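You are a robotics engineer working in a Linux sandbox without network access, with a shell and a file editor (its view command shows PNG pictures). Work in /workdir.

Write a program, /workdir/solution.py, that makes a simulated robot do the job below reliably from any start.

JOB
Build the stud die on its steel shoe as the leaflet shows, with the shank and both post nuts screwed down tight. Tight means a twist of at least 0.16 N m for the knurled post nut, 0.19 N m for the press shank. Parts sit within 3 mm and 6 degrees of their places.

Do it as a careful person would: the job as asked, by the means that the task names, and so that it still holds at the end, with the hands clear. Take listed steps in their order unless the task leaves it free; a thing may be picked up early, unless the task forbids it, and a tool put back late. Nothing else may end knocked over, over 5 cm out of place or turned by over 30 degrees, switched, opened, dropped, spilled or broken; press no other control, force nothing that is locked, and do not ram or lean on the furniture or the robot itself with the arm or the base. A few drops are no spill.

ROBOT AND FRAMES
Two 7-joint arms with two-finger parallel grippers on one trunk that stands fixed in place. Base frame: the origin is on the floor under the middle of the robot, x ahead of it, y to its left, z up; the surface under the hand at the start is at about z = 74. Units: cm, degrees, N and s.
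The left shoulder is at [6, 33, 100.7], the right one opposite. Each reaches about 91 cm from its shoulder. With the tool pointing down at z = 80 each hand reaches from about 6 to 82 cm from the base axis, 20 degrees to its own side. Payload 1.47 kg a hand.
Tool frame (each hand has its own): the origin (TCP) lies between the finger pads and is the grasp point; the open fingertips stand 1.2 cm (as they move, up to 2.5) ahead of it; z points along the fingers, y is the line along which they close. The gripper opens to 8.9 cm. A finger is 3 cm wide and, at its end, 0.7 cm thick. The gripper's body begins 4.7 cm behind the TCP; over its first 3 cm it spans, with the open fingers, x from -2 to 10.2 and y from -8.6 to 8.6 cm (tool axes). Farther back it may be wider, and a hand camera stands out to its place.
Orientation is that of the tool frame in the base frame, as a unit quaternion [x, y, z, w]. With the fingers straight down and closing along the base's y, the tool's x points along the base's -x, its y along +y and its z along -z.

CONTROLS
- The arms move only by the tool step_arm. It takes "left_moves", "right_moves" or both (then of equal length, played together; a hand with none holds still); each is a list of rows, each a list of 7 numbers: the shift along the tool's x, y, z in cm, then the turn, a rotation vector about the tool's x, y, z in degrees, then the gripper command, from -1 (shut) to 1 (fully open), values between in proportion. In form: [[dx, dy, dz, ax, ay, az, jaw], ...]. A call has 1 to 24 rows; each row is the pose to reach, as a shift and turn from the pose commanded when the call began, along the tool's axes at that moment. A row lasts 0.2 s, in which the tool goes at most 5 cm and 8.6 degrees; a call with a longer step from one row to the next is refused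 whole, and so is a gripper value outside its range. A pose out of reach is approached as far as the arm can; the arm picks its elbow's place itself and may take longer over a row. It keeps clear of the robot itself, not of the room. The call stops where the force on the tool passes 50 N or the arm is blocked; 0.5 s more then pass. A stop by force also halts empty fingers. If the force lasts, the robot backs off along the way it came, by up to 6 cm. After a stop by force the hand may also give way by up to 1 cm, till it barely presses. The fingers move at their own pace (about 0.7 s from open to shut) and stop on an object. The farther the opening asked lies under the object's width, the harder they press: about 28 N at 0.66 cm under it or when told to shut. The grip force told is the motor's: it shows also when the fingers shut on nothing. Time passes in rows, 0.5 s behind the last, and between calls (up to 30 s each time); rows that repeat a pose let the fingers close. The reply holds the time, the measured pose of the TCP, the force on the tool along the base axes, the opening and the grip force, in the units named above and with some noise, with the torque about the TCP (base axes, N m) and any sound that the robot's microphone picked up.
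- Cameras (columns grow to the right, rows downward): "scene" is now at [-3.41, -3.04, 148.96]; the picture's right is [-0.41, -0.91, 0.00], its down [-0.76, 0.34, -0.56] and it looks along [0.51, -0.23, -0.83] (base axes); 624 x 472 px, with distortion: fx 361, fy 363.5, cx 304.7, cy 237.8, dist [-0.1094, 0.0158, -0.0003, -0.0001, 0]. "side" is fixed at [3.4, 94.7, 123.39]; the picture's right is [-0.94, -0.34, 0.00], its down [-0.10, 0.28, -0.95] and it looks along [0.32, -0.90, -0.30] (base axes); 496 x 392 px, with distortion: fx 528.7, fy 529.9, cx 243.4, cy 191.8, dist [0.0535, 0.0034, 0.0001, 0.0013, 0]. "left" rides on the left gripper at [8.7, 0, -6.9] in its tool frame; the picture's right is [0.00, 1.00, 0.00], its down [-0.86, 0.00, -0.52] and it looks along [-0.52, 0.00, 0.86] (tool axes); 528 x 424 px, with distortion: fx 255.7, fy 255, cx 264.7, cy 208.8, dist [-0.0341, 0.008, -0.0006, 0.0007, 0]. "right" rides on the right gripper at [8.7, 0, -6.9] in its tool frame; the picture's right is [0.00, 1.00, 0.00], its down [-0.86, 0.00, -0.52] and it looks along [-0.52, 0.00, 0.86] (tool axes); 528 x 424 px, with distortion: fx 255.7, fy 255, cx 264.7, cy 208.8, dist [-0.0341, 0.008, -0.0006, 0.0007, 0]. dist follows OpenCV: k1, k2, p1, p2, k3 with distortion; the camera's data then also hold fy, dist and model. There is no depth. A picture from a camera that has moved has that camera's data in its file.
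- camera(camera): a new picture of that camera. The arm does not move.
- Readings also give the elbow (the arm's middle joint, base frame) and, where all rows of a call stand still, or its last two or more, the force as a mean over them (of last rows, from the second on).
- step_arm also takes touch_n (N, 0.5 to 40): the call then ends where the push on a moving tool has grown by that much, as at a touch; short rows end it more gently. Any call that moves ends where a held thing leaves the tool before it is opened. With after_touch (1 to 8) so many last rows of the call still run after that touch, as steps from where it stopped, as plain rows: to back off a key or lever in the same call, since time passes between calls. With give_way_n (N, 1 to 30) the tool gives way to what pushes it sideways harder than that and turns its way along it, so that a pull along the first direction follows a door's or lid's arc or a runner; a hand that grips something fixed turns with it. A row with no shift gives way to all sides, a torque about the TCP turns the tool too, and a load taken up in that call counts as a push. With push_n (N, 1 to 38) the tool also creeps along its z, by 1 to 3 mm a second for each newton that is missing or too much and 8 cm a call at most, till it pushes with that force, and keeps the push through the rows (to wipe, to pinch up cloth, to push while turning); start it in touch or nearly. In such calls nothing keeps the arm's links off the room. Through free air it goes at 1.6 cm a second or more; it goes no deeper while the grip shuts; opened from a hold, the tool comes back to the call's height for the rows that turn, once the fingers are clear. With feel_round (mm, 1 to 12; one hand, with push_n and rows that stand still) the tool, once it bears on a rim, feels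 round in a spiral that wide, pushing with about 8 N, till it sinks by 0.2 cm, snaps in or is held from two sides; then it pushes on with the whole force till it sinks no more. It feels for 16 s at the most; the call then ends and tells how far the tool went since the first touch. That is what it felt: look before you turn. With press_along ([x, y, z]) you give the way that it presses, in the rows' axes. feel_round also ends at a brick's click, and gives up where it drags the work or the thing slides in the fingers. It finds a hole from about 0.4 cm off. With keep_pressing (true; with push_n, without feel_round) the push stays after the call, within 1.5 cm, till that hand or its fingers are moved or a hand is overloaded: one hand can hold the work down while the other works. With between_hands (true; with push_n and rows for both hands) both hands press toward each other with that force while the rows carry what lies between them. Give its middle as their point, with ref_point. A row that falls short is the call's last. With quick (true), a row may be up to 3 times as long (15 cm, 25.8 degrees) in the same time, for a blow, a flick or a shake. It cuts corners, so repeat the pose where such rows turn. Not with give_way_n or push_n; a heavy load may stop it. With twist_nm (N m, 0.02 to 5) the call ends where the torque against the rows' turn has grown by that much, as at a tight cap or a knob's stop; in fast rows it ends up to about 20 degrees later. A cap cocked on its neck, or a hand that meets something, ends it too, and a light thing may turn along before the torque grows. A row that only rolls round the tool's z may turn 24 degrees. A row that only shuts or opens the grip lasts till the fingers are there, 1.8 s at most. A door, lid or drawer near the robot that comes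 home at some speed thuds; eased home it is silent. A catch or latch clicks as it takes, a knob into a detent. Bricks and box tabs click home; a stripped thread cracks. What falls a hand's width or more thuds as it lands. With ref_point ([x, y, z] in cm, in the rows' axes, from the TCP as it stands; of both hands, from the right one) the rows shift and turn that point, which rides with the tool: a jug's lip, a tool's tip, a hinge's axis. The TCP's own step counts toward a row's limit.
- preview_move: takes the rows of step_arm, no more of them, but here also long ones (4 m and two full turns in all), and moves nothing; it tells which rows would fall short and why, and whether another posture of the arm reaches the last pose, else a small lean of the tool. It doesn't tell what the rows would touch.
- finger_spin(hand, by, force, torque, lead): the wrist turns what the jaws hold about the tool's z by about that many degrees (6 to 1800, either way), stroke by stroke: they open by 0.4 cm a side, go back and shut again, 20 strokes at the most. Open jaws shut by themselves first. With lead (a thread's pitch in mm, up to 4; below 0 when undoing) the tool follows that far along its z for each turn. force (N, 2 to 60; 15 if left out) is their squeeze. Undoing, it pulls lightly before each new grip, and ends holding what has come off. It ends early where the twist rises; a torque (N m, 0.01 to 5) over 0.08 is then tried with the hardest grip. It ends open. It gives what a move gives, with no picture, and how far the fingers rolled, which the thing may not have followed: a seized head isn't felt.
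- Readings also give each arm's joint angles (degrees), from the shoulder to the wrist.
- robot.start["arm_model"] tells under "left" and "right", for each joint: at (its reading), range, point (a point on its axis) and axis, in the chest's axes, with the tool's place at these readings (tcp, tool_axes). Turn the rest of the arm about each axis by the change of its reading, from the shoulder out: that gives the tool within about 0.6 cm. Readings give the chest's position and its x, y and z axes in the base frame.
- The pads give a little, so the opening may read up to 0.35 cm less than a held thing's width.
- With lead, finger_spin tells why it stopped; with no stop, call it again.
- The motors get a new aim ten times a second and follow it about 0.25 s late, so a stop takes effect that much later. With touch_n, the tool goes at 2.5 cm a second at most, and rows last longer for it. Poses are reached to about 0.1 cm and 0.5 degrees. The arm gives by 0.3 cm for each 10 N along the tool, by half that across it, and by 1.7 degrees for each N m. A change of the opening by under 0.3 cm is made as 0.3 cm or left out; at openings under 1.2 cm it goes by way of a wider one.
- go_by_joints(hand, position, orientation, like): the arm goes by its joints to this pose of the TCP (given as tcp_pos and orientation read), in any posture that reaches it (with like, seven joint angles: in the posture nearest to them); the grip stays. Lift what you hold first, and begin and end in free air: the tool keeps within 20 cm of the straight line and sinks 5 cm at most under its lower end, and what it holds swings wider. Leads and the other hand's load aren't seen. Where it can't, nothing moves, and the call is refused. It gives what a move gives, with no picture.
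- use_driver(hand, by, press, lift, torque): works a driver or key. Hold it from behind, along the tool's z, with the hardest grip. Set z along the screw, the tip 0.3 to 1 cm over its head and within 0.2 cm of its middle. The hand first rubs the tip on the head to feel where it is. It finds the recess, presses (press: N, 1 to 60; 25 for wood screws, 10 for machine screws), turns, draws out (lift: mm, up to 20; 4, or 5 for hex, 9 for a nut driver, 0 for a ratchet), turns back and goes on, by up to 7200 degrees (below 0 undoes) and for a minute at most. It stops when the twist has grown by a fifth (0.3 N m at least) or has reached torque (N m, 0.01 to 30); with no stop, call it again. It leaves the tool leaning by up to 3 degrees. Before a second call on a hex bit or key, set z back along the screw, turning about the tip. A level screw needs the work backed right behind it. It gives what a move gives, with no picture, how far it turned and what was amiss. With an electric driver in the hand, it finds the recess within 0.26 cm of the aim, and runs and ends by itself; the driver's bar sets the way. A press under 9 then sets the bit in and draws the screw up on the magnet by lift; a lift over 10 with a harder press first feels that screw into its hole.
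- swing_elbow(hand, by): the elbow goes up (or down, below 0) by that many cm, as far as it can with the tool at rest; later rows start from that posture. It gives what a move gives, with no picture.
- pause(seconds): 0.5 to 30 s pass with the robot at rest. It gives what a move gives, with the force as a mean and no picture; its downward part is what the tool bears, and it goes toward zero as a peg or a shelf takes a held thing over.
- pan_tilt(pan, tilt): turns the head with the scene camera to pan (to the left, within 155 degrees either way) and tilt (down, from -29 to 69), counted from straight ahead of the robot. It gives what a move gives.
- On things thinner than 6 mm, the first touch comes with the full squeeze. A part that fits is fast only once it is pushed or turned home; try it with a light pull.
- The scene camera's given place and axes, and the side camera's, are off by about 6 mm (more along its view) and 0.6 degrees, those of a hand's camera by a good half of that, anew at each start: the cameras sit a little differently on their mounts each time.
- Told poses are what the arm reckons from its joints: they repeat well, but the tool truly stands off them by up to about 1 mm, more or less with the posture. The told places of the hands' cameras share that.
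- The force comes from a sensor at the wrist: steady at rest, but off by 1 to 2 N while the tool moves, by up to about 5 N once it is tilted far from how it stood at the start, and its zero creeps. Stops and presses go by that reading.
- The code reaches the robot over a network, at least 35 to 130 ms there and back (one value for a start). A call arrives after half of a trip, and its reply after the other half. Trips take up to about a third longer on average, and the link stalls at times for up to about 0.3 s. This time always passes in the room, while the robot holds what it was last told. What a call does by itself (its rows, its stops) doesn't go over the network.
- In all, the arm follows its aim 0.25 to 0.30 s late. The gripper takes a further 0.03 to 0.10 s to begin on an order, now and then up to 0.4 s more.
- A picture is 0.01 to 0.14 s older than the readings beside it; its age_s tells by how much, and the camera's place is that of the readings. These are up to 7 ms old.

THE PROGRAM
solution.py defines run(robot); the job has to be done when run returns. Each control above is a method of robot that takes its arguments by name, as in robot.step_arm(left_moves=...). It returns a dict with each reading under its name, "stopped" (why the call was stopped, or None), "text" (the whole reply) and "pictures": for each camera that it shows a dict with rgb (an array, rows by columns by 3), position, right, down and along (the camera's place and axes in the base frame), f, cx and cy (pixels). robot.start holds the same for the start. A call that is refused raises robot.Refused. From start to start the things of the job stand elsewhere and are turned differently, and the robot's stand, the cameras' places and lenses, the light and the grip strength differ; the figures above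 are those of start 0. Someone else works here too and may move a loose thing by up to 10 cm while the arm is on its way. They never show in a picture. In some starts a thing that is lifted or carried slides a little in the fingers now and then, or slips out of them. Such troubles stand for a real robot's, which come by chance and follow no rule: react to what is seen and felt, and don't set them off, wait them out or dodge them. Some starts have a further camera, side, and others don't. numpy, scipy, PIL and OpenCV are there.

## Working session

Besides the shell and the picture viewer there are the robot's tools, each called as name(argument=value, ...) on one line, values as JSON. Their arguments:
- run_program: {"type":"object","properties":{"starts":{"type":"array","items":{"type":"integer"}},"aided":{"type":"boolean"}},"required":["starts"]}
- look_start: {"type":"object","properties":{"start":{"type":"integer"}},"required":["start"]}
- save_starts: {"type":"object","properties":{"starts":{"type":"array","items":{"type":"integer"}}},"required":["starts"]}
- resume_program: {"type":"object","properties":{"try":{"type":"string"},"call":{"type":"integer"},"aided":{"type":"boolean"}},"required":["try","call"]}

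Start 0 reads:
time: 0.0
left_tcp_pos: [37.44, 11.51, 108.91]
left_orientation: [-0.001, 1.0, 0.0, 0.0]
left_ft_force: [0.0, 0.0, 0.0]
left_wrist_torque: [0.0, 0.0, 0.0]
left_grip_width: 8.88
left_grip_force: 0.0
left_joint angles: [52.2, -19.5, -14.6, 115.8, -4.9, 83.2, -141.0]
left_elbow: [4.0, 37.7, 130.0]
right_tcp_pos: [40.54, -22.3, 108.15]
right_orientation: [-0.001, 1.0, -0.001, 0.0]
right_ft_force: [0.0, 0.0, 0.0]
right_wrist_torque: [0.0, 0.0, 0.0]
right_grip_width: 8.88
right_grip_force: 0.1
right_joint angles: [78.2, -35.5, -43.9, 119.0, -23.8, 88.4, -139.3]
right_elbow: [6.71, -47.4, 126.7]
chest position: [-0.0, 0.0, 100.7]
chest axes: [[1.0, 0.0004, 0.0], [-0.0004, 1.0, 0.0], [0.0, 0.0, 1.0]]
head pan, tilt: [-24.1, 56.0]
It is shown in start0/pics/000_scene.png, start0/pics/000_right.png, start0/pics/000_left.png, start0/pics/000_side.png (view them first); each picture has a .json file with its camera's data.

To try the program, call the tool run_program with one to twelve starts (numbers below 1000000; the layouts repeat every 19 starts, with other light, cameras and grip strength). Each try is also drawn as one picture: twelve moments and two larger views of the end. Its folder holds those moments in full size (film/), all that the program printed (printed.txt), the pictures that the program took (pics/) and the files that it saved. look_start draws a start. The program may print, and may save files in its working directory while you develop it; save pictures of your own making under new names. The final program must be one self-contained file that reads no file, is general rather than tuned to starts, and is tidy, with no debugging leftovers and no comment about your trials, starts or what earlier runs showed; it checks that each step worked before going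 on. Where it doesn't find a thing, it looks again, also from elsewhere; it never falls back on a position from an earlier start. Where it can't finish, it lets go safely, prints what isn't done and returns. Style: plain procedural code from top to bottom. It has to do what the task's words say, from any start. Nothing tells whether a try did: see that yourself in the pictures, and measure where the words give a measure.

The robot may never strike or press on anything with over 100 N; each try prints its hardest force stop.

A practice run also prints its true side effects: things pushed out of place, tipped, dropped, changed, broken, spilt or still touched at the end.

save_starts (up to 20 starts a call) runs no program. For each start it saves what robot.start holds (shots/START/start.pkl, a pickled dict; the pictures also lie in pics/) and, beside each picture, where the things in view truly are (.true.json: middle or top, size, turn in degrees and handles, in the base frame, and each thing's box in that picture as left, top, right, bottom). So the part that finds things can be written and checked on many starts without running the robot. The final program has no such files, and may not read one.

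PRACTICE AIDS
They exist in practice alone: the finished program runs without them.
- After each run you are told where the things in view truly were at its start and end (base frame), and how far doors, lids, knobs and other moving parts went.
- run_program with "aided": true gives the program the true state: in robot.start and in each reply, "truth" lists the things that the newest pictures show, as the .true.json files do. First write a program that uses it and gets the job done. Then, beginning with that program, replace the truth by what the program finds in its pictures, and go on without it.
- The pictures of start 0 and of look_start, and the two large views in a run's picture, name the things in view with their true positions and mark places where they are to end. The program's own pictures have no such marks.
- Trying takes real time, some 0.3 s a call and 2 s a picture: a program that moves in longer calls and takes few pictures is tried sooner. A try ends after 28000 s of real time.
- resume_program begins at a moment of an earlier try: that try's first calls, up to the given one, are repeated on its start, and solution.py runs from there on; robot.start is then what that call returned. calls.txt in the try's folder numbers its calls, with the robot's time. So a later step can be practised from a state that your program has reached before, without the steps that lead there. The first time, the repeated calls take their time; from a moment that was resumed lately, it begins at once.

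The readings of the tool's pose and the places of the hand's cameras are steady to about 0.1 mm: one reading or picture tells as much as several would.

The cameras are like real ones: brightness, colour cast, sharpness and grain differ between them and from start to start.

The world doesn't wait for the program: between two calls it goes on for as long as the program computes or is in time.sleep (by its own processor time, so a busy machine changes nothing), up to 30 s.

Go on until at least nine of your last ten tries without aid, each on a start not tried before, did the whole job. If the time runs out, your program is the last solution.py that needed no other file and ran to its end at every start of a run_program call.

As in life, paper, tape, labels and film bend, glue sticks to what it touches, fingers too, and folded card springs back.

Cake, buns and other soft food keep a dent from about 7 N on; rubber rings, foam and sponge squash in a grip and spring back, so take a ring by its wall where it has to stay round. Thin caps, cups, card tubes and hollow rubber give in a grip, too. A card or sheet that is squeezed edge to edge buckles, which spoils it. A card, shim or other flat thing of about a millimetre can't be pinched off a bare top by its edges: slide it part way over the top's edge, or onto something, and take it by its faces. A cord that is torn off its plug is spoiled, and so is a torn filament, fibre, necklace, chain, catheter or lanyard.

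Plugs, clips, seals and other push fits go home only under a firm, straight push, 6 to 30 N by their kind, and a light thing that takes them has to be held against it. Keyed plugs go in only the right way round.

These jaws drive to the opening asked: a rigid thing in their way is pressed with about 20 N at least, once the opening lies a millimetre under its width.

```bash
cd /workdir; ls -laR . | head -50; nproc; free -g; python3 -c "import cv2, scipy, numpy; print(cv2.__version__, scipy.__version__, numpy.__version__)"; for f in start0/pics/*.json; do echo $f; cat $f; echo; done
```

```text
.:
total 16
drwxr-xr-x  4 agent agent 4096 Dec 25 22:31 .
drwxr-xr-x 22 root  root  4096 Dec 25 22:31 ..
drwxr-xr-x  2 agent agent 4096 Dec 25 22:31 pics
drwxr-xr-x  3 agent agent 4096 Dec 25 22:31 start0

./pics:
total 8
drwxr-xr-x 2 agent agent 4096 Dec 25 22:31 .
drwxr-xr-x 4 agent agent 4096 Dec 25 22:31 ..

./start0:
total 12
drwxr-xr-x 3 agent agent 4096 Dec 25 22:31 .
drwxr-xr-x 4 agent agent 4096 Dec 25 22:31 ..
drwxr-xr-x 2 agent agent 4096 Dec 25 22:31 pics

./start0/pics:
total 1296
drwxr-xr-x 2 agent agent   4096 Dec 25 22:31 .
drwxr-xr-x 3 agent agent   4096 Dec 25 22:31 ..
-rw-r--r-- 1 agent agent    272 Jan  1  1970 000_left.json
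-rw-r--r-- 1 agent agent 344860 Jan  1  1970 000_left.png
-rw-r--r-- 1 agent agent    267 Jan  1  1970 000_right.json
-rw-r--r-- 1 agent agent 310342 Jan  1  1970 000_right.png
-rw-r--r-- 1 agent agent    277 Jan  1  1970 000_scene.json
-rw-r--r-- 1 agent agent 358446 Jan  1  1970 000_scene.png
-rw-r--r-- 1 agent agent    269 Jan  1  1970 000_side.json
-rw-r--r-- 1 agent agent 278768 Jan  1  1970 000_side.png
2
               total        used        free      shared  buff/cache   available
Mem:               3           0           3           0           0           3
Swap:              0           0           0
4.12.0 1.16.1 2.3.5
start0/pics/000_left.json
{"position": [28.73, 11.61, 115.82], "right": [0.0016, 1.0, 0.0009], "down": [0.8556, -0.0017, 0.5177], "along": [0.5177, -0.0001, -0.8556], "f": 255.7, "cx": 264.7, "cy": 208.8, "fy": 255.0, "dist": [-0.0341, 0.008, -0.0006, 0.0007, 0], "model": "radial", "age_s": 0.053}
start0/pics/000_right.json
{"position": [31.9, -22.23, 115.1], "right": [0.0, 1.0, -0.0019], "down": [0.8557, 0.001, 0.5175], "along": [0.5175, -0.0017, -0.8557], "f": 255.7, "cx": 264.7, "cy": 208.8, "fy": 255.0, "dist": [-0.0341, 0.008, -0.0006, 0.0007, 0], "model": "radial", "age_s": 0.031}
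start0/pics/000_scene.json
{"position": [-3.41, -3.04, 148.96], "right": [-0.4084, -0.9128, 0.0], "down": [-0.7565, 0.3384, -0.5597], "along": [0.5109, -0.2285, -0.8287], "f": 361.0, "cx": 304.7, "cy": 237.8, "fy": 363.5, "dist": [-0.1094, 0.0158, -0.0003, -0.0001, 0], "model": "radial", "age_s": 0.038}
start0/pics/000_side.json
{"position": [3.4, 94.7, 123.39], "right": [-0.9412, -0.3377, 0.0], "down": [-0.1005, 0.28, -0.9547], "along": [0.3224, -0.8986, -0.2975], "f": 528.7, "cx": 243.4, "cy": 191.8, "fy": 529.9, "dist": [0.0535, 0.0034, 0.0001, 0.0013, 0], "model": "radial", "age_s": 0.034}
```

View /workdir/start0/pics/000_scene.png

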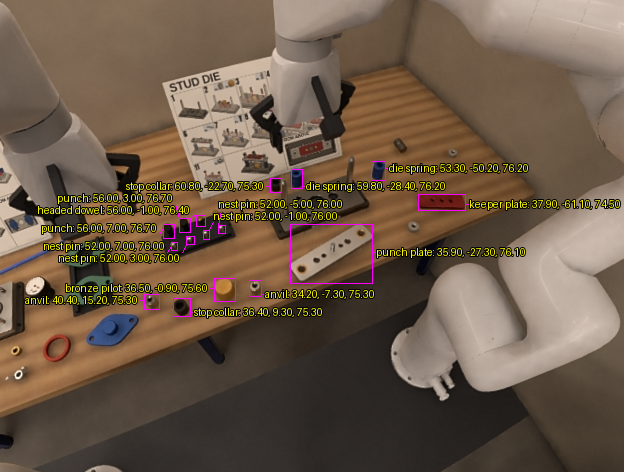

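View /workdir/start0/pics/000_right.png

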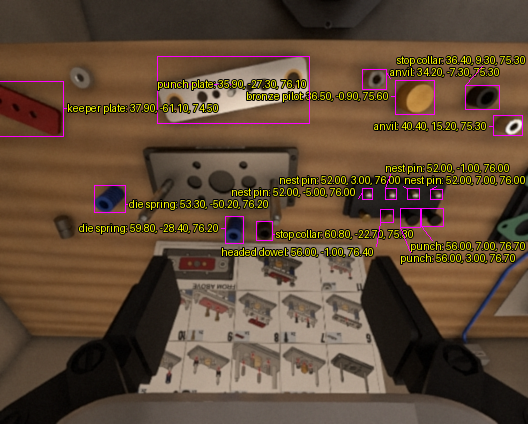

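View /workdir/start0/pics/000_left.png

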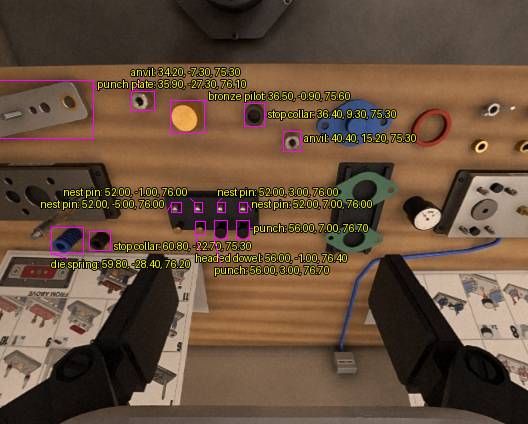

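View /workdir/start0/pics/000_side.png

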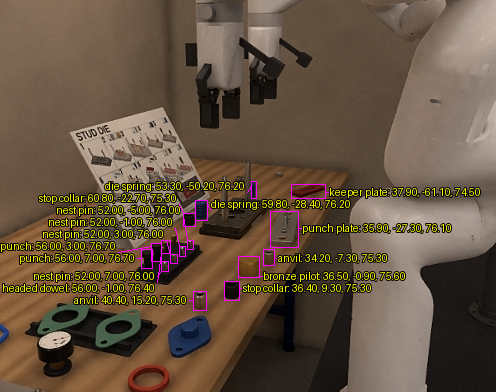

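save_starts(starts=[0,1,2,3,4,5,6,7,8,9,10,11,12,13,14,15,16,17,18])

```text
shots/0: start.pkl, pics/000_scene.true.json, pics/000_right.true.json, pics/000_left.true.json, pics/000_side.true.json
shots/1: start.pkl, pics/000_scene.true.json, pics/000_right.true.json, pics/000_left.true.json, pics/000_side.true.json
shots/2: start.pkl, pics/000_scene.true.json, pics/000_right.true.json, pics/000_left.true.json, pics/000_side.true.json
shots/3: start.pkl, pics/000_scene.true.json, pics/000_right.true.json, pics/000_left.true.json, pics/000_side.true.json
shots/4: start.pkl, pics/000_scene.true.json, pics/000_right.true.json, pics/000_left.true.json, pics/000_side.true.json
shots/5: start.pkl, pics/000_scene.true.json, pics/000_right.true.json, pics/000_left.true.json, pics/000_side.true.json
shots/6: start.pkl, pics/000_scene.true.json, pics/000_right.true.json, pics/000_left.true.json, pics/000_side.true.json
shots/7: start.pkl, pics/000_scene.true.json, pics/000_right.true.json, pics/000_left.true.json, pics/000_side.true.json
shots/8: start.pkl, pics/000_scene.true.json, pics/000_right.true.json, pics/000_left.true.json, pics/000_side.true.json
shots/9: start.pkl, pics/000_scene.true.json, pics/000_right.true.json, pics/000_left.true.json, pics/000_side.true.json
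shots/10: start.pkl, pics/000_scene.true.json, pics/000_right.true.json, pics/000_left.true.json, pics/000_side.true.json
shots/11: start.pkl, pics/000_scene.true.json, pics/000_right.true.json, pics/000_left.true.json, pics/000_side.true.json
shots/12: start.pkl, pics/000_scene.true.json, pics/000_right.true.json, pics/000_left.true.json, pics/000_side.true.json
shots/13: start.pkl, pics/000_scene.true.json, pics/000_right.true.json, pics/000_left.true.json, pics/000_side.true.json
shots/14: start.pkl, pics/000_scene.true.json, pics/000_right.true.json, pics/000_left.true.json, pics/000_side.true.json
shots/15: start.pkl, pics/000_scene.true.json, pics/000_right.true.json, pics/000_left.true.json, pics/000_side.true.json
shots/16: start.pkl, pics/000_scene.true.json, pics/000_right.true.json, pics/000_left.true.json, pics/000_side.true.json
shots/17: start.pkl, pics/000_scene.true.json, pics/000_right.true.json, pics/000_left.true.json, pics/000_side.true.json
shots/18: start.pkl, pics/000_scene.true.json, pics/000_right.true.json, pics/000_left.true.json, pics/000_side.true.json
```

```bash
cd /workdir; ls shots/0 shots/0/pics; cat shots/0/pics/000_scene.true.json; echo; python3 -c "
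import pickle
d=pickle.load(open('shots/0/start.pkl','rb'))
for k,v in d.items():
    if k=='pictures':
        for c,p in v.items(): print(c,{kk:(vv if kk!='rgb' else vv.shape) for kk,vv in p.items()})
    else: print(k,':',v)
"
```

```text
shots/0:
pics
start.pkl

shots/0/pics:
000_left.json
000_left.png
000_left.true.json
000_right.json
000_right.png
000_right.true.json
000_scene.json
000_scene.png
000_scene.true.json
000_side.json
000_side.png
000_side.true.json
{"time_s": 0.0, "things": [{"name": "bronze pilot", "centre": [36.5, -0.9, 75.6], "size": [4.3, 4.3, 3.2], "yaw": 69.0, "tilt": 0, "foot_top_z": [74.0, 77.2], "box": [214, 278, 235, 301]}, {"name": "nest pin", "centre": [52.0, 7.0, 76.0], "size": [1.2, 1.2, 3.4], "yaw": -90.0, "tilt": 0, "foot_top_z": [74.3, 77.7], "box": [171, 242, 177, 250]}, {"name": "nest pin", "centre": [52.0, 3.0, 76.0], "size": [1.2, 1.2, 3.4], "yaw": -90.0, "tilt": 0, "foot_top_z": [74.3, 77.7], "box": [186, 236, 194, 244]}, {"name": "nest pin", "centre": [52.0, -1.0, 76.0], "size": [1.2, 1.2, 3.4], "yaw": -90.0, "tilt": 0, "foot_top_z": [74.3, 77.7], "box": [203, 230, 209, 239]}, {"name": "nest pin", "centre": [52.0, -5.0, 76.0], "size": [1.2, 1.2, 3.4], "yaw": -90.0, "tilt": 0, "foot_top_z": [74.3, 77.7], "box": [218, 225, 225, 233]}, {"name": "punch plate", "centre": [35.9, -27.3, 76.1], "size": [21.6, 5.4, 4.3], "yaw": -80.0, "tilt": 0, "foot_top_z": [74.0, 78.3], "box": [290, 224, 372, 283]}, {"name": "keeper plate", "centre": [37.9, -61.1, 74.5], "size": [12.4, 4.4, 1.0], "yaw": -116.0, "tilt": 0, "foot_top_z": [74.0, 75.0], "box": [418, 194, 465, 210]}, {"name": "anvil", "centre": [34.2, -7.3, 75.3], "size": [2.4, 2.3, 2.6], "yaw": 154.0, "tilt": 0, "foot_top_z": [74.0, 76.6], "box": [249, 280, 261, 296]}, {"name": "stop collar",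 "centre": [60.8, -22.7, 75.3], "size": [3.0, 2.9, 2.5], "yaw": -19.0, "tilt": 0, "foot_top_z": [74.0, 76.5], "box": [270, 178, 281, 192]}, {"name": "die spring", "centre": [53.3, -50.2, 76.2], "size": [3.2, 3.0, 4.5], "yaw": -16.0, "tilt": 0, "foot_top_z": [74.0, 78.5], "box": [371, 161, 385, 180]}, {"name": "punch", "centre": [56.0, 7.0, 76.7], "size": [2.2, 2.2, 4.9], "yaw": -90.0, "tilt": 0, "foot_top_z": [74.3, 79.2], "box": [163, 224, 174, 238]}, {"name": "headed dowel", "centre": [56.0, -1.0, 76.4], "size": [1.6, 1.6, 4.2], "yaw": -90.0, "tilt": 0, "foot_top_z": [74.3, 78.5], "box": [196, 215, 205, 226]}, {"name": "anvil", "centre": [40.4, 15.2, 75.3], "size": [2.4, 2.3, 2.6], "yaw": 163.0, "tilt": 0, "foot_top_z": [74.0, 76.6], "box": [144, 294, 159, 309]}, {"name": "stop collar", "centre": [36.4, 9.3, 75.3], "size": [3.0, 2.9, 2.5], "yaw": -175.0, "tilt": 0, "foot_top_z": [74.0, 76.5], "box": [173, 298, 190, 316]}, {"name": "die spring", "centre": [59.8, -28.4, 76.2], "size": [3.2, 3.0, 4.5], "yaw": -134.0, "tilt": 0, "foot_top_z": [74.0, 78.5], "box": [291, 169, 302, 188]}, {"name": "punch", "centre": [56.0, 3.0, 76.7], "size": [2.2, 2.2, 4.9], "yaw": -90.0, "tilt": 0, "foot_top_z": [74.3, 79.2], "box": [179, 218, 190, 232]}]}
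stopped : None
text : time: 0.0
left_tcp_pos: [37.44, 11.51, 108.91]
left_orientation: [-0.001, 1.0, 0.0, 0.0]
left_ft_force: [0.0, 0.0, 0.0]
left_wrist_torque: [0.0, 0.0, 0.0]
left_grip_width: 8.88
left_grip_force: 0.0
left_joint angles: [52.2, -19.5, -14.6, 115.8, -4.9, 83.2, -141.0]
left_elbow: [4.0, 37.7, 130.0]
right_tcp_pos: [40.54, -22.3, 108.15]
right_orientation: [-0.001, 1.0, -0.001, 0.0]
right_ft_force: [0.0, 0.0, 0.0]
right_wrist_torque: [0.0, 0.0, 0.0]
right_grip_width: 8.88
right_grip_force: 0.1
right_joint angles: [78.2, -35.5, -43.9, 119.0, -23.8, 88.4, -139.3]
right_elbow: [6.71, -47.4, 126.7]
chest position: [-0.0, 0.0, 100.7]
chest axes: [[1.0, 0.0004, 0.0], [-0.0004, 1.0, 0.0], [0.0, 0.0, 1.0]]
head pan, tilt: [-24.1, 56.0]
time : 0.0
left_tcp_pos : [37.44, 11.51, 108.91]
left_orientation : [-0.001, 1.0, 0.0, 0.0]
left_ft_force : [0.0, 0.0, 0.0]
left_wrist_torque : [0.0, 0.0, 0.0]
left_grip_width : 8.88
left_grip_force : 0.0
left_joint angles : [52.2, -19.5, -14.6, 115.8, -4.9, 83.2, -141.0]
left_elbow : [4.0, 37.7, 130.0]
right_tcp_pos : [40.54, -22.3, 108.15]
right_orientation : [-0.001, 1.0, -0.001, 0.0]
right_ft_force : [0.0, 0.0, 0.0]
right_wrist_torque : [0.0, 0.0, 0.0]
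right_grip_width : 8.88
right_grip_force : 0.1
right_joint angles : [78.2, -35.5, -43.9, 119.0, -23.8, 88.4, -139.3]
right_elbow : [6.71, -47.4, 126.7]
chest position : [-0.0, 0.0, 100.7]
chest axes : [[1.0, 0.0004, 0.0], [-0.0004, 1.0, 0.0], [0.0, 0.0, 1.0]]
head pan, tilt : [-24.1, 56.0]
scene {'position': array([ -3.41,  -3.04, 148.96]), 'right': array([-0.4084, -0.9128,  0.    ]), 'down': array([-0.7565,  0.3384, -0.5597]), 'along': array([ 0.5109, -0.2285, -0.8287]), 'f': 361.0, 'cx': 304.7, 'cy': 237.8, 'fy': 363.5, 'dist': array([-1.094e-01,  1.580e-02, -3.000e-04, -1.000e-04,  0.000e+00]), 'model': 'radial', 'age_s': 0.038, 'rgb': (472, 624, 3)}
right {'position': array([ 31.9 , -22.23, 115.1 ]), 'right': array([ 0.    ,  1.    , -0.0019]), 'down': array([0.8557, 0.001 , 0.5175]), 'along': array([ 0.5175, -0.0017, -0.8557]), 'f': 255.7, 'cx': 264.7, 'cy': 208.8, 'fy': 255.0, 'dist': array([-0.0341,  0.008 , -0.0006,  0.0007,  0.    ]), 'model': 'radial', 'age_s': 0.031, 'rgb': (424, 528, 3)}
left {'position': array([ 28.73,  11.61, 115.82]), 'right': array([1.6e-03, 1.0e+00, 9.0e-04]), 'down': array([ 0.8556, -0.0017,  0.5177]), 'along': array([ 5.177e-01, -1.000e-04, -8.556e-01]), 'f': 255.7, 'cx': 264.7, 'cy': 208.8, 'fy': 255.0, 'dist': array([-0.0341,  0.008 , -0.0006,  0.0007,  0.    ]), 'model': 'radial', 'age_s': 0.053, 'rgb': (424, 528, 3)}
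side {'position': array([  3.4 ,  94.7 , 123.39]), 'right': array([-0.9412, -0.3377,  0.    ]), 'down': array([-0.1005,  0.28  , -0.9547]), 'along': array([ 0.3224, -0.8986, -0.2975]), 'f': 528.7, 'cx': 243.4, 'cy': 191.8, 'fy': 529.9, 'dist': array([0.0535, 0.0034, 0.0001, 0.0013, 0.    ]), 'model': 'radial', 'age_s': 0.034, 'rgb': (392, 496, 3)}
arm_model : {'left': {'at': [52.19, -19.48, -14.56, 115.79, -4.87, 83.15, -140.95], 'range': [[-175.0, 175.0], [-116.0, 118.0], [-175.0, 175.0], [-3.0, 181.0], [-175.0, 175.0], [-95.0, 178.0], [-175.0, 175.0]], 'point': [[6.0, 33.0, 0.0], [6.0, 33.0, 0.0], [0.01, 40.72, 27.62], [3.99, 37.75, 29.32], [31.54, 16.27, 32.89], [31.54, 16.27, 32.89], [37.45, 11.49, 23.19]], 'axis': [[0.0, 0.0, -1.0], [0.79, 0.6131, 0.0], [0.2045, -0.2635, -0.9427], [0.6194, 0.7806, -0.0838], [-0.7715, 0.6249, 0.1195], [0.6295, 0.777, 0.0005], [-0.0001, -0.0006, 1.0]], 'slides': [False, False, False, False, False, False, False], 'tcp': [37.45, 11.5, 8.21], 'tool_axes': [[-1.0, -0.0006, -0.0001], [-0.0006, 1.0, 0.0006], [0.0001, 0.0006, -1.0]]}, 'right': {'at': [78.19, -35.55, -43.89, 119.03, -23.85, 88.44, -139.26], 'range': [[-175.0, 175.0], [-116.0, 118.0], [-175.0, 175.0], [-3.0, 181.0], [-175.0, 175.0], [-95.0, 178.0], [-175.0, 175.0]], 'point': [[6.0, -33.0, 0.0], [6.0, -33.0, 0.0], [2.51, -49.67, 23.84], [6.71, -47.41, 26.04], [34.8, -27.24, 32.15], [34.8, -27.24, 32.15], [40.54, -22.29, 22.44]], 'axis': [[0.0, 0.0, 1.0], [-0.9788, 0.2047, 0.0], [-0.119, -0.5691, 0.8136], [-0.5899, 0.6997, 0.4031], [0.756, 0.6539, -0.0285], [-0.6542, 0.7563, -0.0012], [-0.0002, -0.0017, -1.0]], 'slides': [False, False, False, False, False, False, False], 'tcp': [40.54, -22.31, 7.46], 'tool_axes': [[-1.0, -0.0021, 0.0002], [-0.0021, 1.0, -0.0017], [-0.0002, -0.0017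, -1.0]]}}
```

View /workdir/shots/0/pics/000_scene.png

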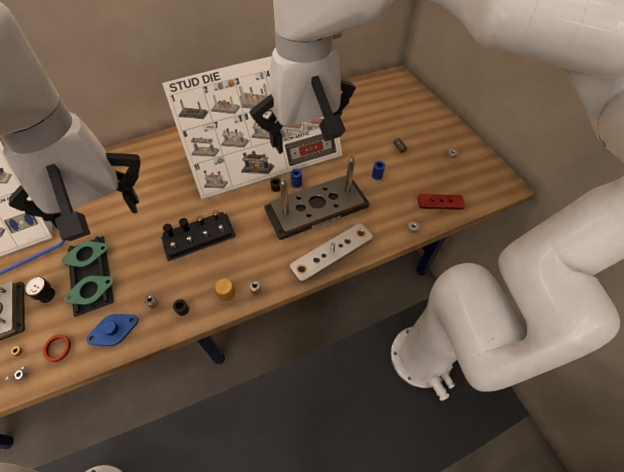

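```bash
cd /workdir; mkdir -p tmp; cat > mont.py <<'E'
import sys, cv2, numpy as np
def mont(files,out,cols=3,scale=1.0):
    ims=[cv2.imread(f) for f in files]
    ims=[cv2.resize(i,None,fx=scale,fy=scale,interpolation=cv2.INTER_CUBIC) if scale!=1 else i for i in ims]
    h=max(i.shape[0] for i in ims); w=max(i.shape[1] for i in ims)
    rows=(len(ims)+cols-1)//cols
    M=np.zeros((rows*h,cols*w,3),np.uint8)
    for k,i in enumerate(ims):
        M[k//cols*h:k//cols*h+i.shape[0],k%cols*w:k%cols*w+i.shape[1]]=i
        cv2.putText(M,'/'.join(files[k].split('/')[-3:]),(k%cols*w+3,k//cols*h+12),cv2.FONT_HERSHEY_SIMPLEX,0.4,(0,255,255),1)
    cv2.imwrite(out,M)
if __name__=='__main__':
    mont(sys.argv[4:],sys.argv[1],int(sys.argv[2]),float(sys.argv[3]))
E
python3 mont.py tmp/m1.png 3 1 shots/{1,2,3,4,5,6,7,8,9}/pics/000_scene.png; python3 mont.py tmp/m2.png 3 1 shots/{10,11,12,13,14,15,16,17,18}/pics/000_scene.png
python3 - <<'E'
import json,glob
for s in range(19):
    T={}
    for f in glob.glob(f'shots/{s}/pics/*.true.json'):
        for t in json.load(open(f))['things']:
            T[(t['name'],tuple(t['centre']))]=t
    print(s,len(T))
    print('   ','; '.join(f"{k[0]} {k[1][0]},{k[1][1]},{k[1][2]} y{T[k]['yaw']:.0f} t{T[k]['tilt']}" for k in sorted(T)) if s<4 else sorted(set(k[0] for k in T)))
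E
```

```text
0 16
    anvil 34.2,-7.3,75.3 y154 t0; anvil 40.4,15.2,75.3 y163 t0; bronze pilot 36.5,-0.9,75.6 y69 t0; die spring 53.3,-50.2,76.2 y-16 t0; die spring 59.8,-28.4,76.2 y-134 t0; headed dowel 56.0,-1.0,76.4 y-90 t0; keeper plate 37.9,-61.1,74.5 y-116 t0; nest pin 52.0,-5.0,76.0 y-90 t0; nest pin 52.0,-1.0,76.0 y-90 t0; nest pin 52.0,3.0,76.0 y-90 t0; nest pin 52.0,7.0,76.0 y-90 t0; punch 56.0,3.0,76.7 y-90 t0; punch 56.0,7.0,76.7 y-90 t0; punch plate 35.9,-27.3,76.1 y-80 t0; stop collar 36.4,9.3,75.3 y-175 t0; stop collar 60.8,-22.7,75.3 y-19 t0
1 16
    anvil 41.8,1.2,75.3 y-174 t0; anvil 60.9,-8.6,75.3 y-68 t0; bronze pilot 63.1,15.2,75.6 y-65 t0; die spring 40.9,-37.7,76.2 y-34 t0; die spring 62.3,-26.7,76.2 y-145 t0; headed dowel 56.0,9.0,76.4 y-90 t0; keeper plate 47.4,-48.2,74.5 y-21 t0; nest pin 52.0,5.0,76.0 y-90 t0; nest pin 52.0,9.0,76.0 y-90 t0; nest pin 52.0,13.0,76.0 y-90 t0; nest pin 52.0,17.0,76.0 y-90 t0; punch 56.0,13.0,76.7 y-90 t0; punch 56.0,17.0,76.7 y-90 t0; punch plate 35.4,-20.5,76.1 y-85 t0; stop collar 37.1,15.4,75.3 y-129 t0; stop collar 51.7,-3.3,75.3 y128 t0
2 16
    anvil 48.4,0.1,75.3 y-110 t0; anvil 65.3,13.4,75.3 y-77 t0; bronze pilot 40.8,-16.3,75.6 y68 t0; die spring 35.3,-55.9,76.2 y-133 t0; die spring 58.2,-49.5,76.2 y-81 t0; headed dowel 61.0,-1.0,76.4 y-90 t0; keeper plate 57.8,-72.7,74.5 y-7 t0; nest pin 57.0,-5.0,76.0 y-90 t0; nest pin 57.0,-1.0,76.0 y-90 t0; nest pin 57.0,3.0,76.0 y-90 t0; nest pin 57.0,7.0,76.0 y-90 t0; punch 61.0,3.0,76.7 y-90 t0; punch 61.0,7.0,76.7 y-90 t0; punch plate 42.2,-37.2,76.1 y-83 t0; stop collar 41.1,-1.0,75.3 y-115 t0; stop collar 68.2,-7.2,75.3 y10 t0
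3 16
    anvil 67.7,22.0,75.3 y-156 t0; anvil 75.0,4.6,75.3 y-11 t0; bronze pilot 43.1,22.7,75.6 y148 t0; die spring 38.9,-47.1,76.2 y159 t0; die spring 44.9,-43.4,76.2 y85 t0; headed dowel 61.0,9.0,76.4 y-90 t0; keeper plate 44.9,-64.5,74.5 y-95 t0; nest pin 57.0,5.0,76.0 y-90 t0; nest pin 57.0,9.0,76.0 y-90 t0; nest pin 57.0,13.0,76.0 y-90 t0; nest pin 57.0,17.0,76.0 y-90 t0; punch 61.0,13.0,76.7 y-90 t0; punch 61.0,17.0,76.7 y-90 t0; punch plate 41.4,-10.6,76.1 y-78 t0; stop collar 62.5,-10.4,75.3 y-42 t0; stop collar 73.6,12.4,75.3 y71 t0
4 16
    ['anvil', 'bronze pilot', 'die spring', 'headed dowel', 'keeper plate', 'nest pin', 'punch', 'punch plate', 'stop collar']
5 16
    ['anvil', 'bronze pilot', 'die spring', 'headed dowel', 'keeper plate', 'nest pin', 'punch', 'punch plate', 'stop collar']
6 16
    ['anvil', 'bronze pilot', 'die spring', 'headed dowel', 'keeper plate', 'nest pin', 'punch', 'punch plate', 'stop collar']
7 16
    ['anvil', 'bronze pilot', 'die spring', 'headed dowel', 'keeper plate', 'nest pin', 'punch', 'punch plate', 'stop collar']
8 16
    ['anvil', 'bronze pilot', 'die spring', 'headed dowel', 'keeper plate', 'nest pin', 'punch', 'punch plate', 'stop collar']
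9 16
    ['anvil', 'bronze pilot', 'die spring', 'headed dowel', 'keeper plate', 'nest pin', 'punch', 'punch plate', 'stop collar']
10 16
    ['anvil', 'bronze pilot', 'die spring', 'headed dowel', 'keeper plate', 'nest pin', 'punch', 'punch plate', 'stop collar']
11 16
    ['anvil', 'bronze pilot', 'die spring', 'headed dowel', 'keeper plate', 'nest pin', 'punch', 'punch plate', 'stop collar']
12 16
    ['anvil', 'bronze pilot', 'die spring', 'headed dowel', 'keeper plate', 'nest pin', 'punch', 'punch plate', 'stop collar']
13 16
    ['anvil', 'bronze pilot', 'die spring', 'headed dowel', 'keeper plate', 'nest pin', 'punch', 'punch plate', 'stop collar']
14 16
    ['anvil', 'bronze pilot', 'die spring', 'headed dowel', 'keeper plate', 'nest pin', 'punch', 'punch plate', 'stop collar']
15 16
    ['anvil', 'bronze pilot', 'die spring', 'headed dowel', 'keeper plate', 'nest pin', 'punch', 'punch plate', 'stop collar']
16 16
    ['anvil', 'bronze pilot', 'die spring', 'headed dowel', 'keeper plate', 'nest pin', 'punch', 'punch plate', 'stop collar']
17 16
    ['anvil', 'bronze pilot', 'die spring', 'headed dowel', 'keeper plate', 'nest pin', 'punch', 'punch plate', 'stop collar']
18 16
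    ['anvil', 'bronze pilot', 'die spring', 'headed dowel', 'keeper plate', 'nest pin', 'punch', 'punch plate', 'stop collar']
```

View /workdir/tmp/m1.png

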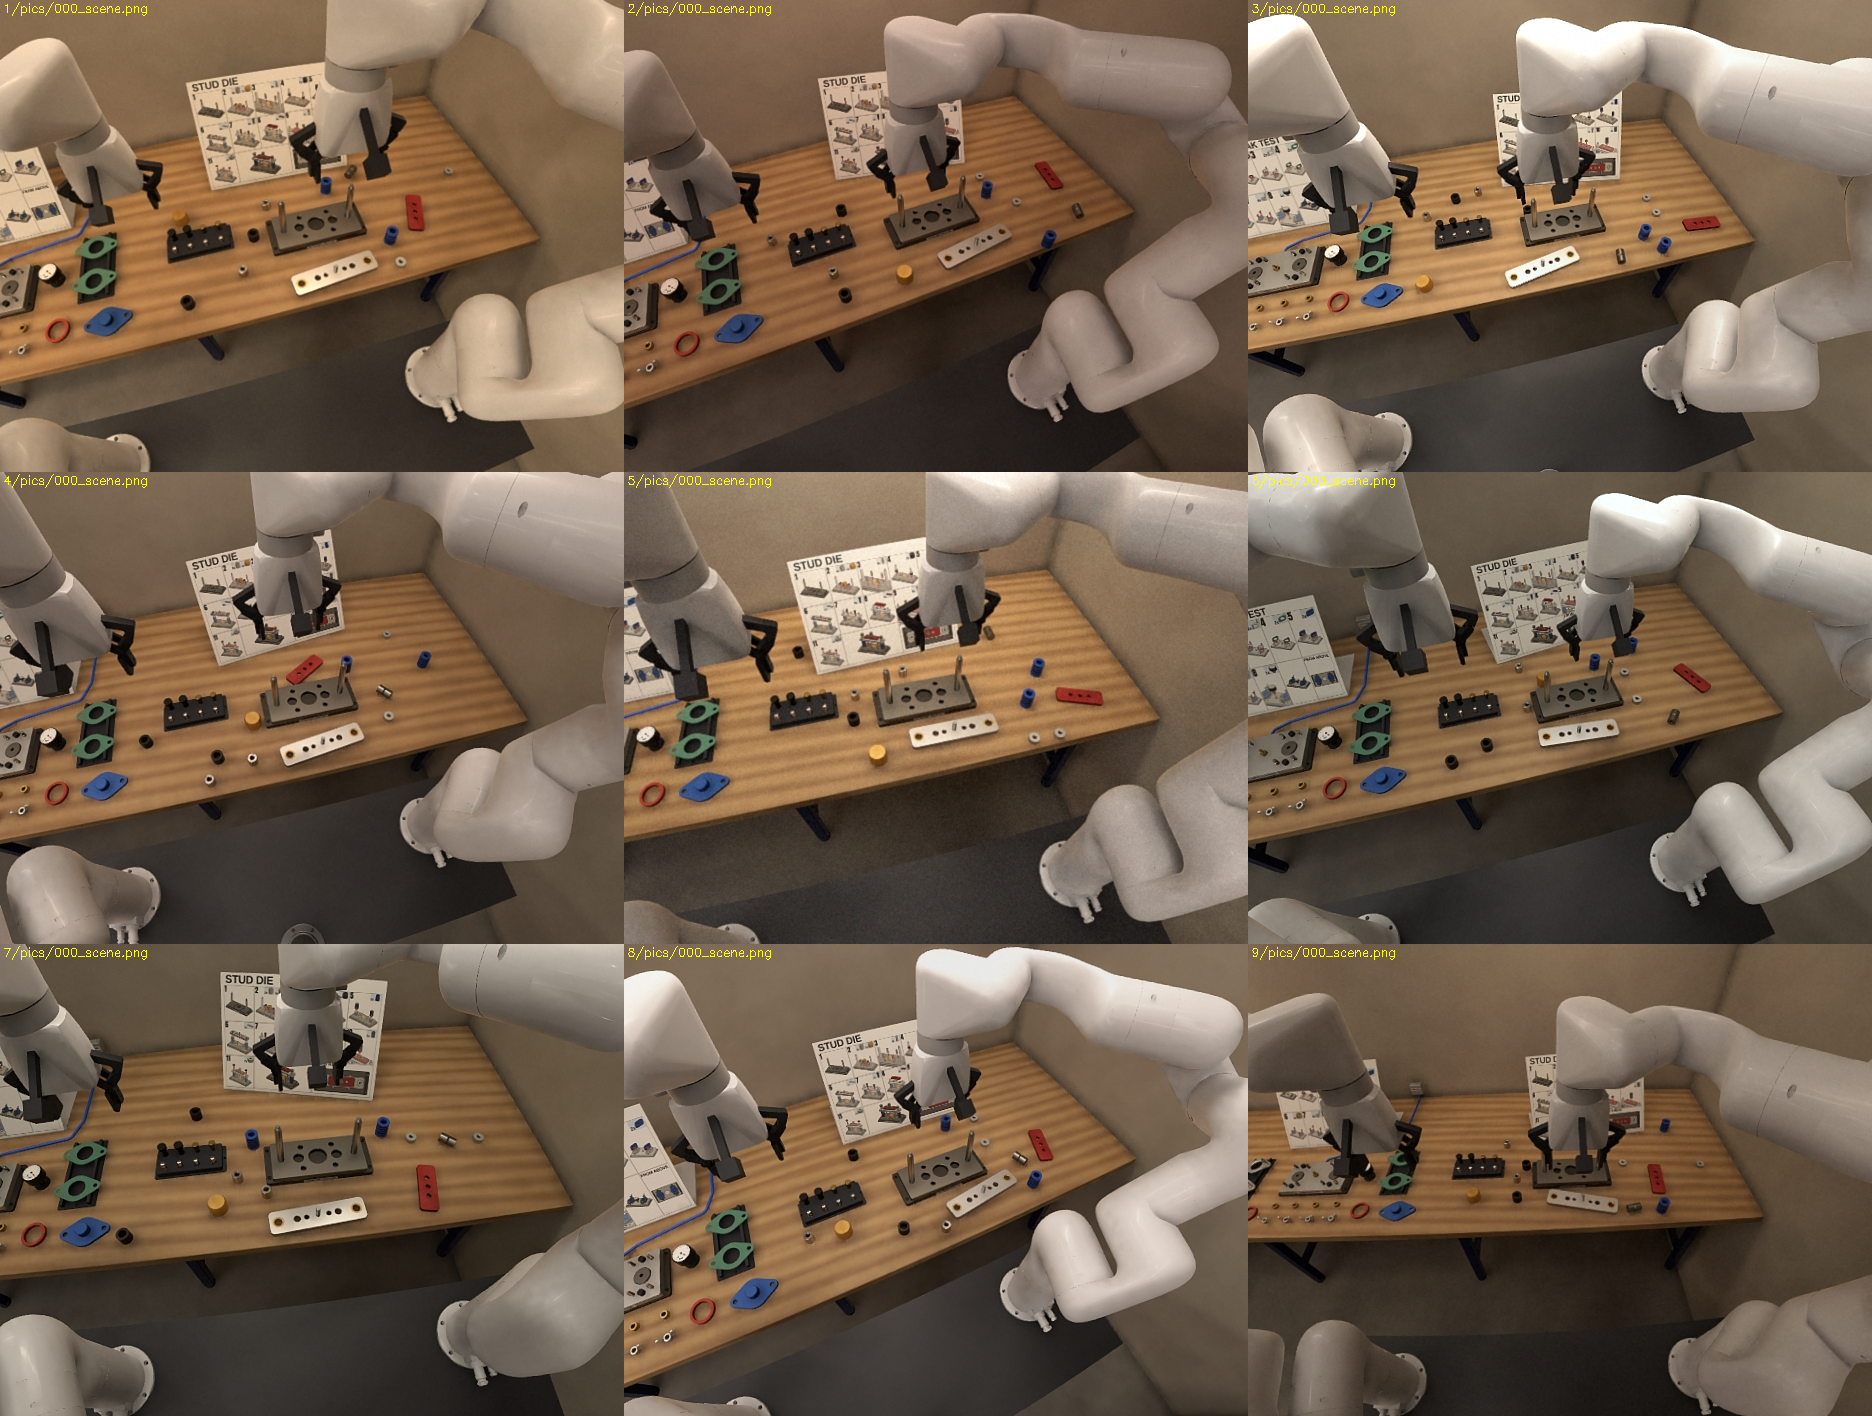

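View /workdir/tmp/m2.png

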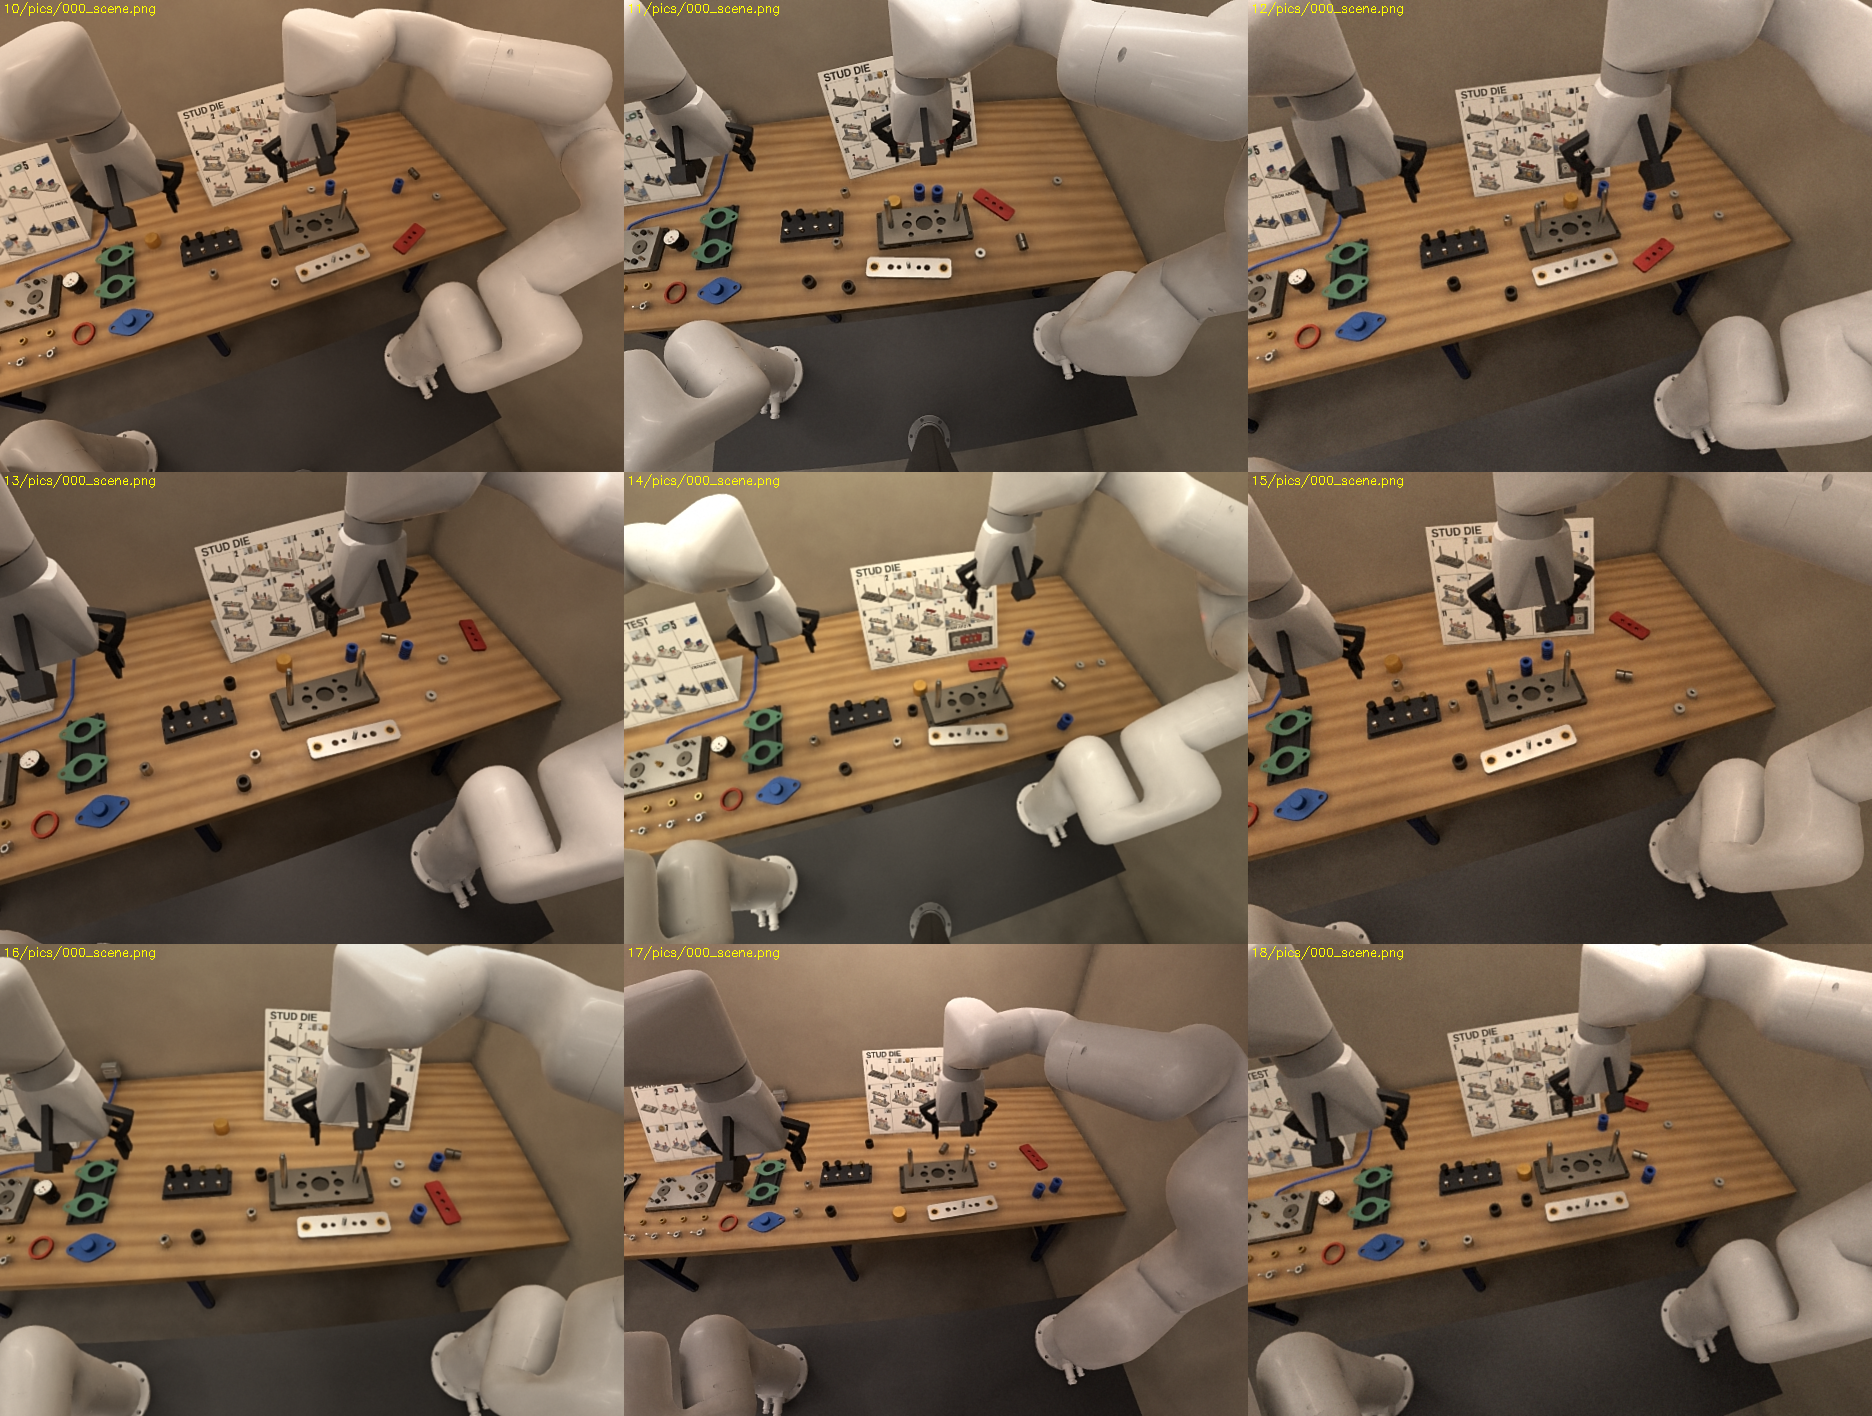

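```bash
cd /workdir; cat > lib.py <<'E'
import numpy as np, cv2, json, pickle
from scipy.spatial.transform import Rotation as Rot
def loadpic(png):
    p=json.load(open(png[:-4]+'.json'))
    for k in ('position','right','down','along','dist'): p[k]=np.array(p[k],float)
    p['rgb']=cv2.imread(png)[:,:,::-1].copy()
    return p
def Kmat(p): return np.array([[p['f'],0,p['cx']],[0,p.get('fy',p['f']),p['cy']],[0,0,1.]])
def camR(p):
    R=np.array([p['right'],p['down'],p['along']],float); u,_,v=np.linalg.svd(R); return u@v
def project(p,P):
    P=np.asarray(P,float); c=(P-p['position'])@camR(p).T
    x=c[...,0]/c[...,2]; y=c[...,1]/c[...,2]; k1,k2,p1,p2,k3=p['dist']
    r2=x*x+y*y; g=1+k1*r2+k2*r2*r2+k3*r2**3
    xd=x*g+2*p1*x*y+p2*(r2+2*x*x); yd=y*g+p1*(r2+2*y*y)+2*p2*x*y
    return np.stack([p['f']*xd+p['cx'],p['fy']*yd+p['cy']],-1)
def ray(p,uv):
    uv=np.asarray(uv,float); n=cv2.undistortPointsIter(uv.reshape(-1,1,2),Kmat(p),np.array(p['dist']),None,None,(3,30,1e-8)).reshape(-1,2)
    d=np.c_[n,np.ones(len(n))]@camR(p); d/=np.linalg.norm(d,axis=1,keepdims=True)
    return d.reshape(uv.shape[:-1]+(3,))
def onplane(p,uv,z):
    d=ray(p,uv); return p['position']+d*((z-p['position'][2])/d[...,2:3])
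def tri(obs):
    A=np.zeros((3,3));b=np.zeros(3)
    for p,uv in obs:
        d=ray(p,uv);M=np.eye(3)-np.outer(d,d);A+=M;b+=M@p['position']
    return np.linalg.solve(A,b)
E
python3 - <<'E'
from lib import *
s=loadpic('shots/0/pics/000_scene.png'); d=loadpic('shots/0/pics/000_side.png')
print(tri([(s,(163,82)),(d,(68,135))]))
print(onplane(s,[(203,197),(343,165),(266,208),(283,234),(369,203),(358,181)],74.5))
print(tri([(s,(283,181)),(d,(233,170))]),tri([(s,(352,156)),(d,(249,160))]))
print(onplane(s,[(400,145),(452,153),(413,226),(404,66),(533,197),(0,412)],74.))
E
```

```text
[ 81.19532834  -3.69853596 100.14748887]
[[ 65.94831022  -3.73573188  74.5       ]
 [ 61.03029995 -44.0214326   74.5       ]
 [ 55.27248283 -18.09773976  74.5       ]
 [ 45.75831905 -19.07348284  74.5       ]
 [ 45.65023919 -43.82062521  74.5       ]
 [ 53.78823049 -44.96627329  74.5       ]]
[ 47.77502566 -20.87687269  90.53426422] [ 50.24126886 -39.6136411   88.50073047]
[[ 62.0933886  -64.52726324  74.        ]
 [ 52.78201196 -77.60771849  74.        ]
 [ 34.69264612 -50.7948371   74.        ]
 [ 99.79841682 -91.29541071  74.        ]
 [ 28.91347542 -88.89113629  74.        ]
 [ 29.1477641   51.14204155  74.        ]]
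```

```bash
cd /workdir; cat >> lib.py <<'E'
def pose(r,hand):
    return np.array(r[hand+'_tcp_pos'],float), Rot.from_quat(r[hand+'_orientation']).as_matrix()
def move(robot,r,hand,p,R,jaw,step=4.5,astep=8.0,**kw):
    p0,R0=pose(r,hand)
    d=R0.T@(np.asarray(p)-p0); rv=Rot.from_matrix(R0.T@R).as_rotvec(degrees=True)
    n=int(max(1,np.ceil(np.linalg.norm(d)/step),np.ceil(np.linalg.norm(rv)/astep)))
    m=min(n,24)
    rows=[[*(d*(i+1)/n),*(rv*(i+1)/n),jaw] for i in range(m)]
    r=robot.step_arm(**{hand+'_moves':[[float(v) for v in x] for x in rows]},**kw)
    if n>24 and not r['stopped']: return move(robot,r,hand,p,R,jaw,step,astep,**kw)
    return r
DOWN=np.diag([-1.,1,-1])
CAM=np.array([8.7,0,-6.9]); ALONG=np.array([-0.5177,0,0.8556])
def rz(a): return Rot.from_euler('z',a,degrees=True).as_matrix()
def ry(a): return Rot.from_euler('y',a,degrees=True).as_matrix()
E
cat > solution.py <<'E'
import sys; sys.path.insert(0,'/workdir')
from lib import *
def run(robot):
    r=robot.start
    BL=np.array([66,-3.7,74.5]); BR=np.array([61,-44,74.5])
    u=(BR-BL)/np.linalg.norm(BR-BL); h=np.cross([0,0,1],u)
    v=h*0.5+np.array([0,0,.866]); n=np.cross(u,v)
    print(u,v,n)
    yaw=np.degrees(np.arctan2(h[1],h[0]))
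    R=rz(yaw)@ry(-29)@DOWN
    print(R@ALONG)
    for b,dist in ((16,27),):
        c=BL+u*21+v*b+n*dist
        r=move(robot,r,'right',c-R@CAM,R,1); print(r['text'])
        q=robot.camera(camera='right'); print(q['text']); print(q.keys())
    for b,dist in ((25,17),(17,17.5)):
        for a in (7,21,35):
            c=BL+u*a+v*b+n*dist
            r=move(robot,r,'right',c-R@CAM,R,1); print(r['stopped'],r['right_tcp_pos'],list(r['pictures']))
            q=robot.camera(camera='right')
    q=robot.camera(camera='scene')
E
```

```text
(no output)
```

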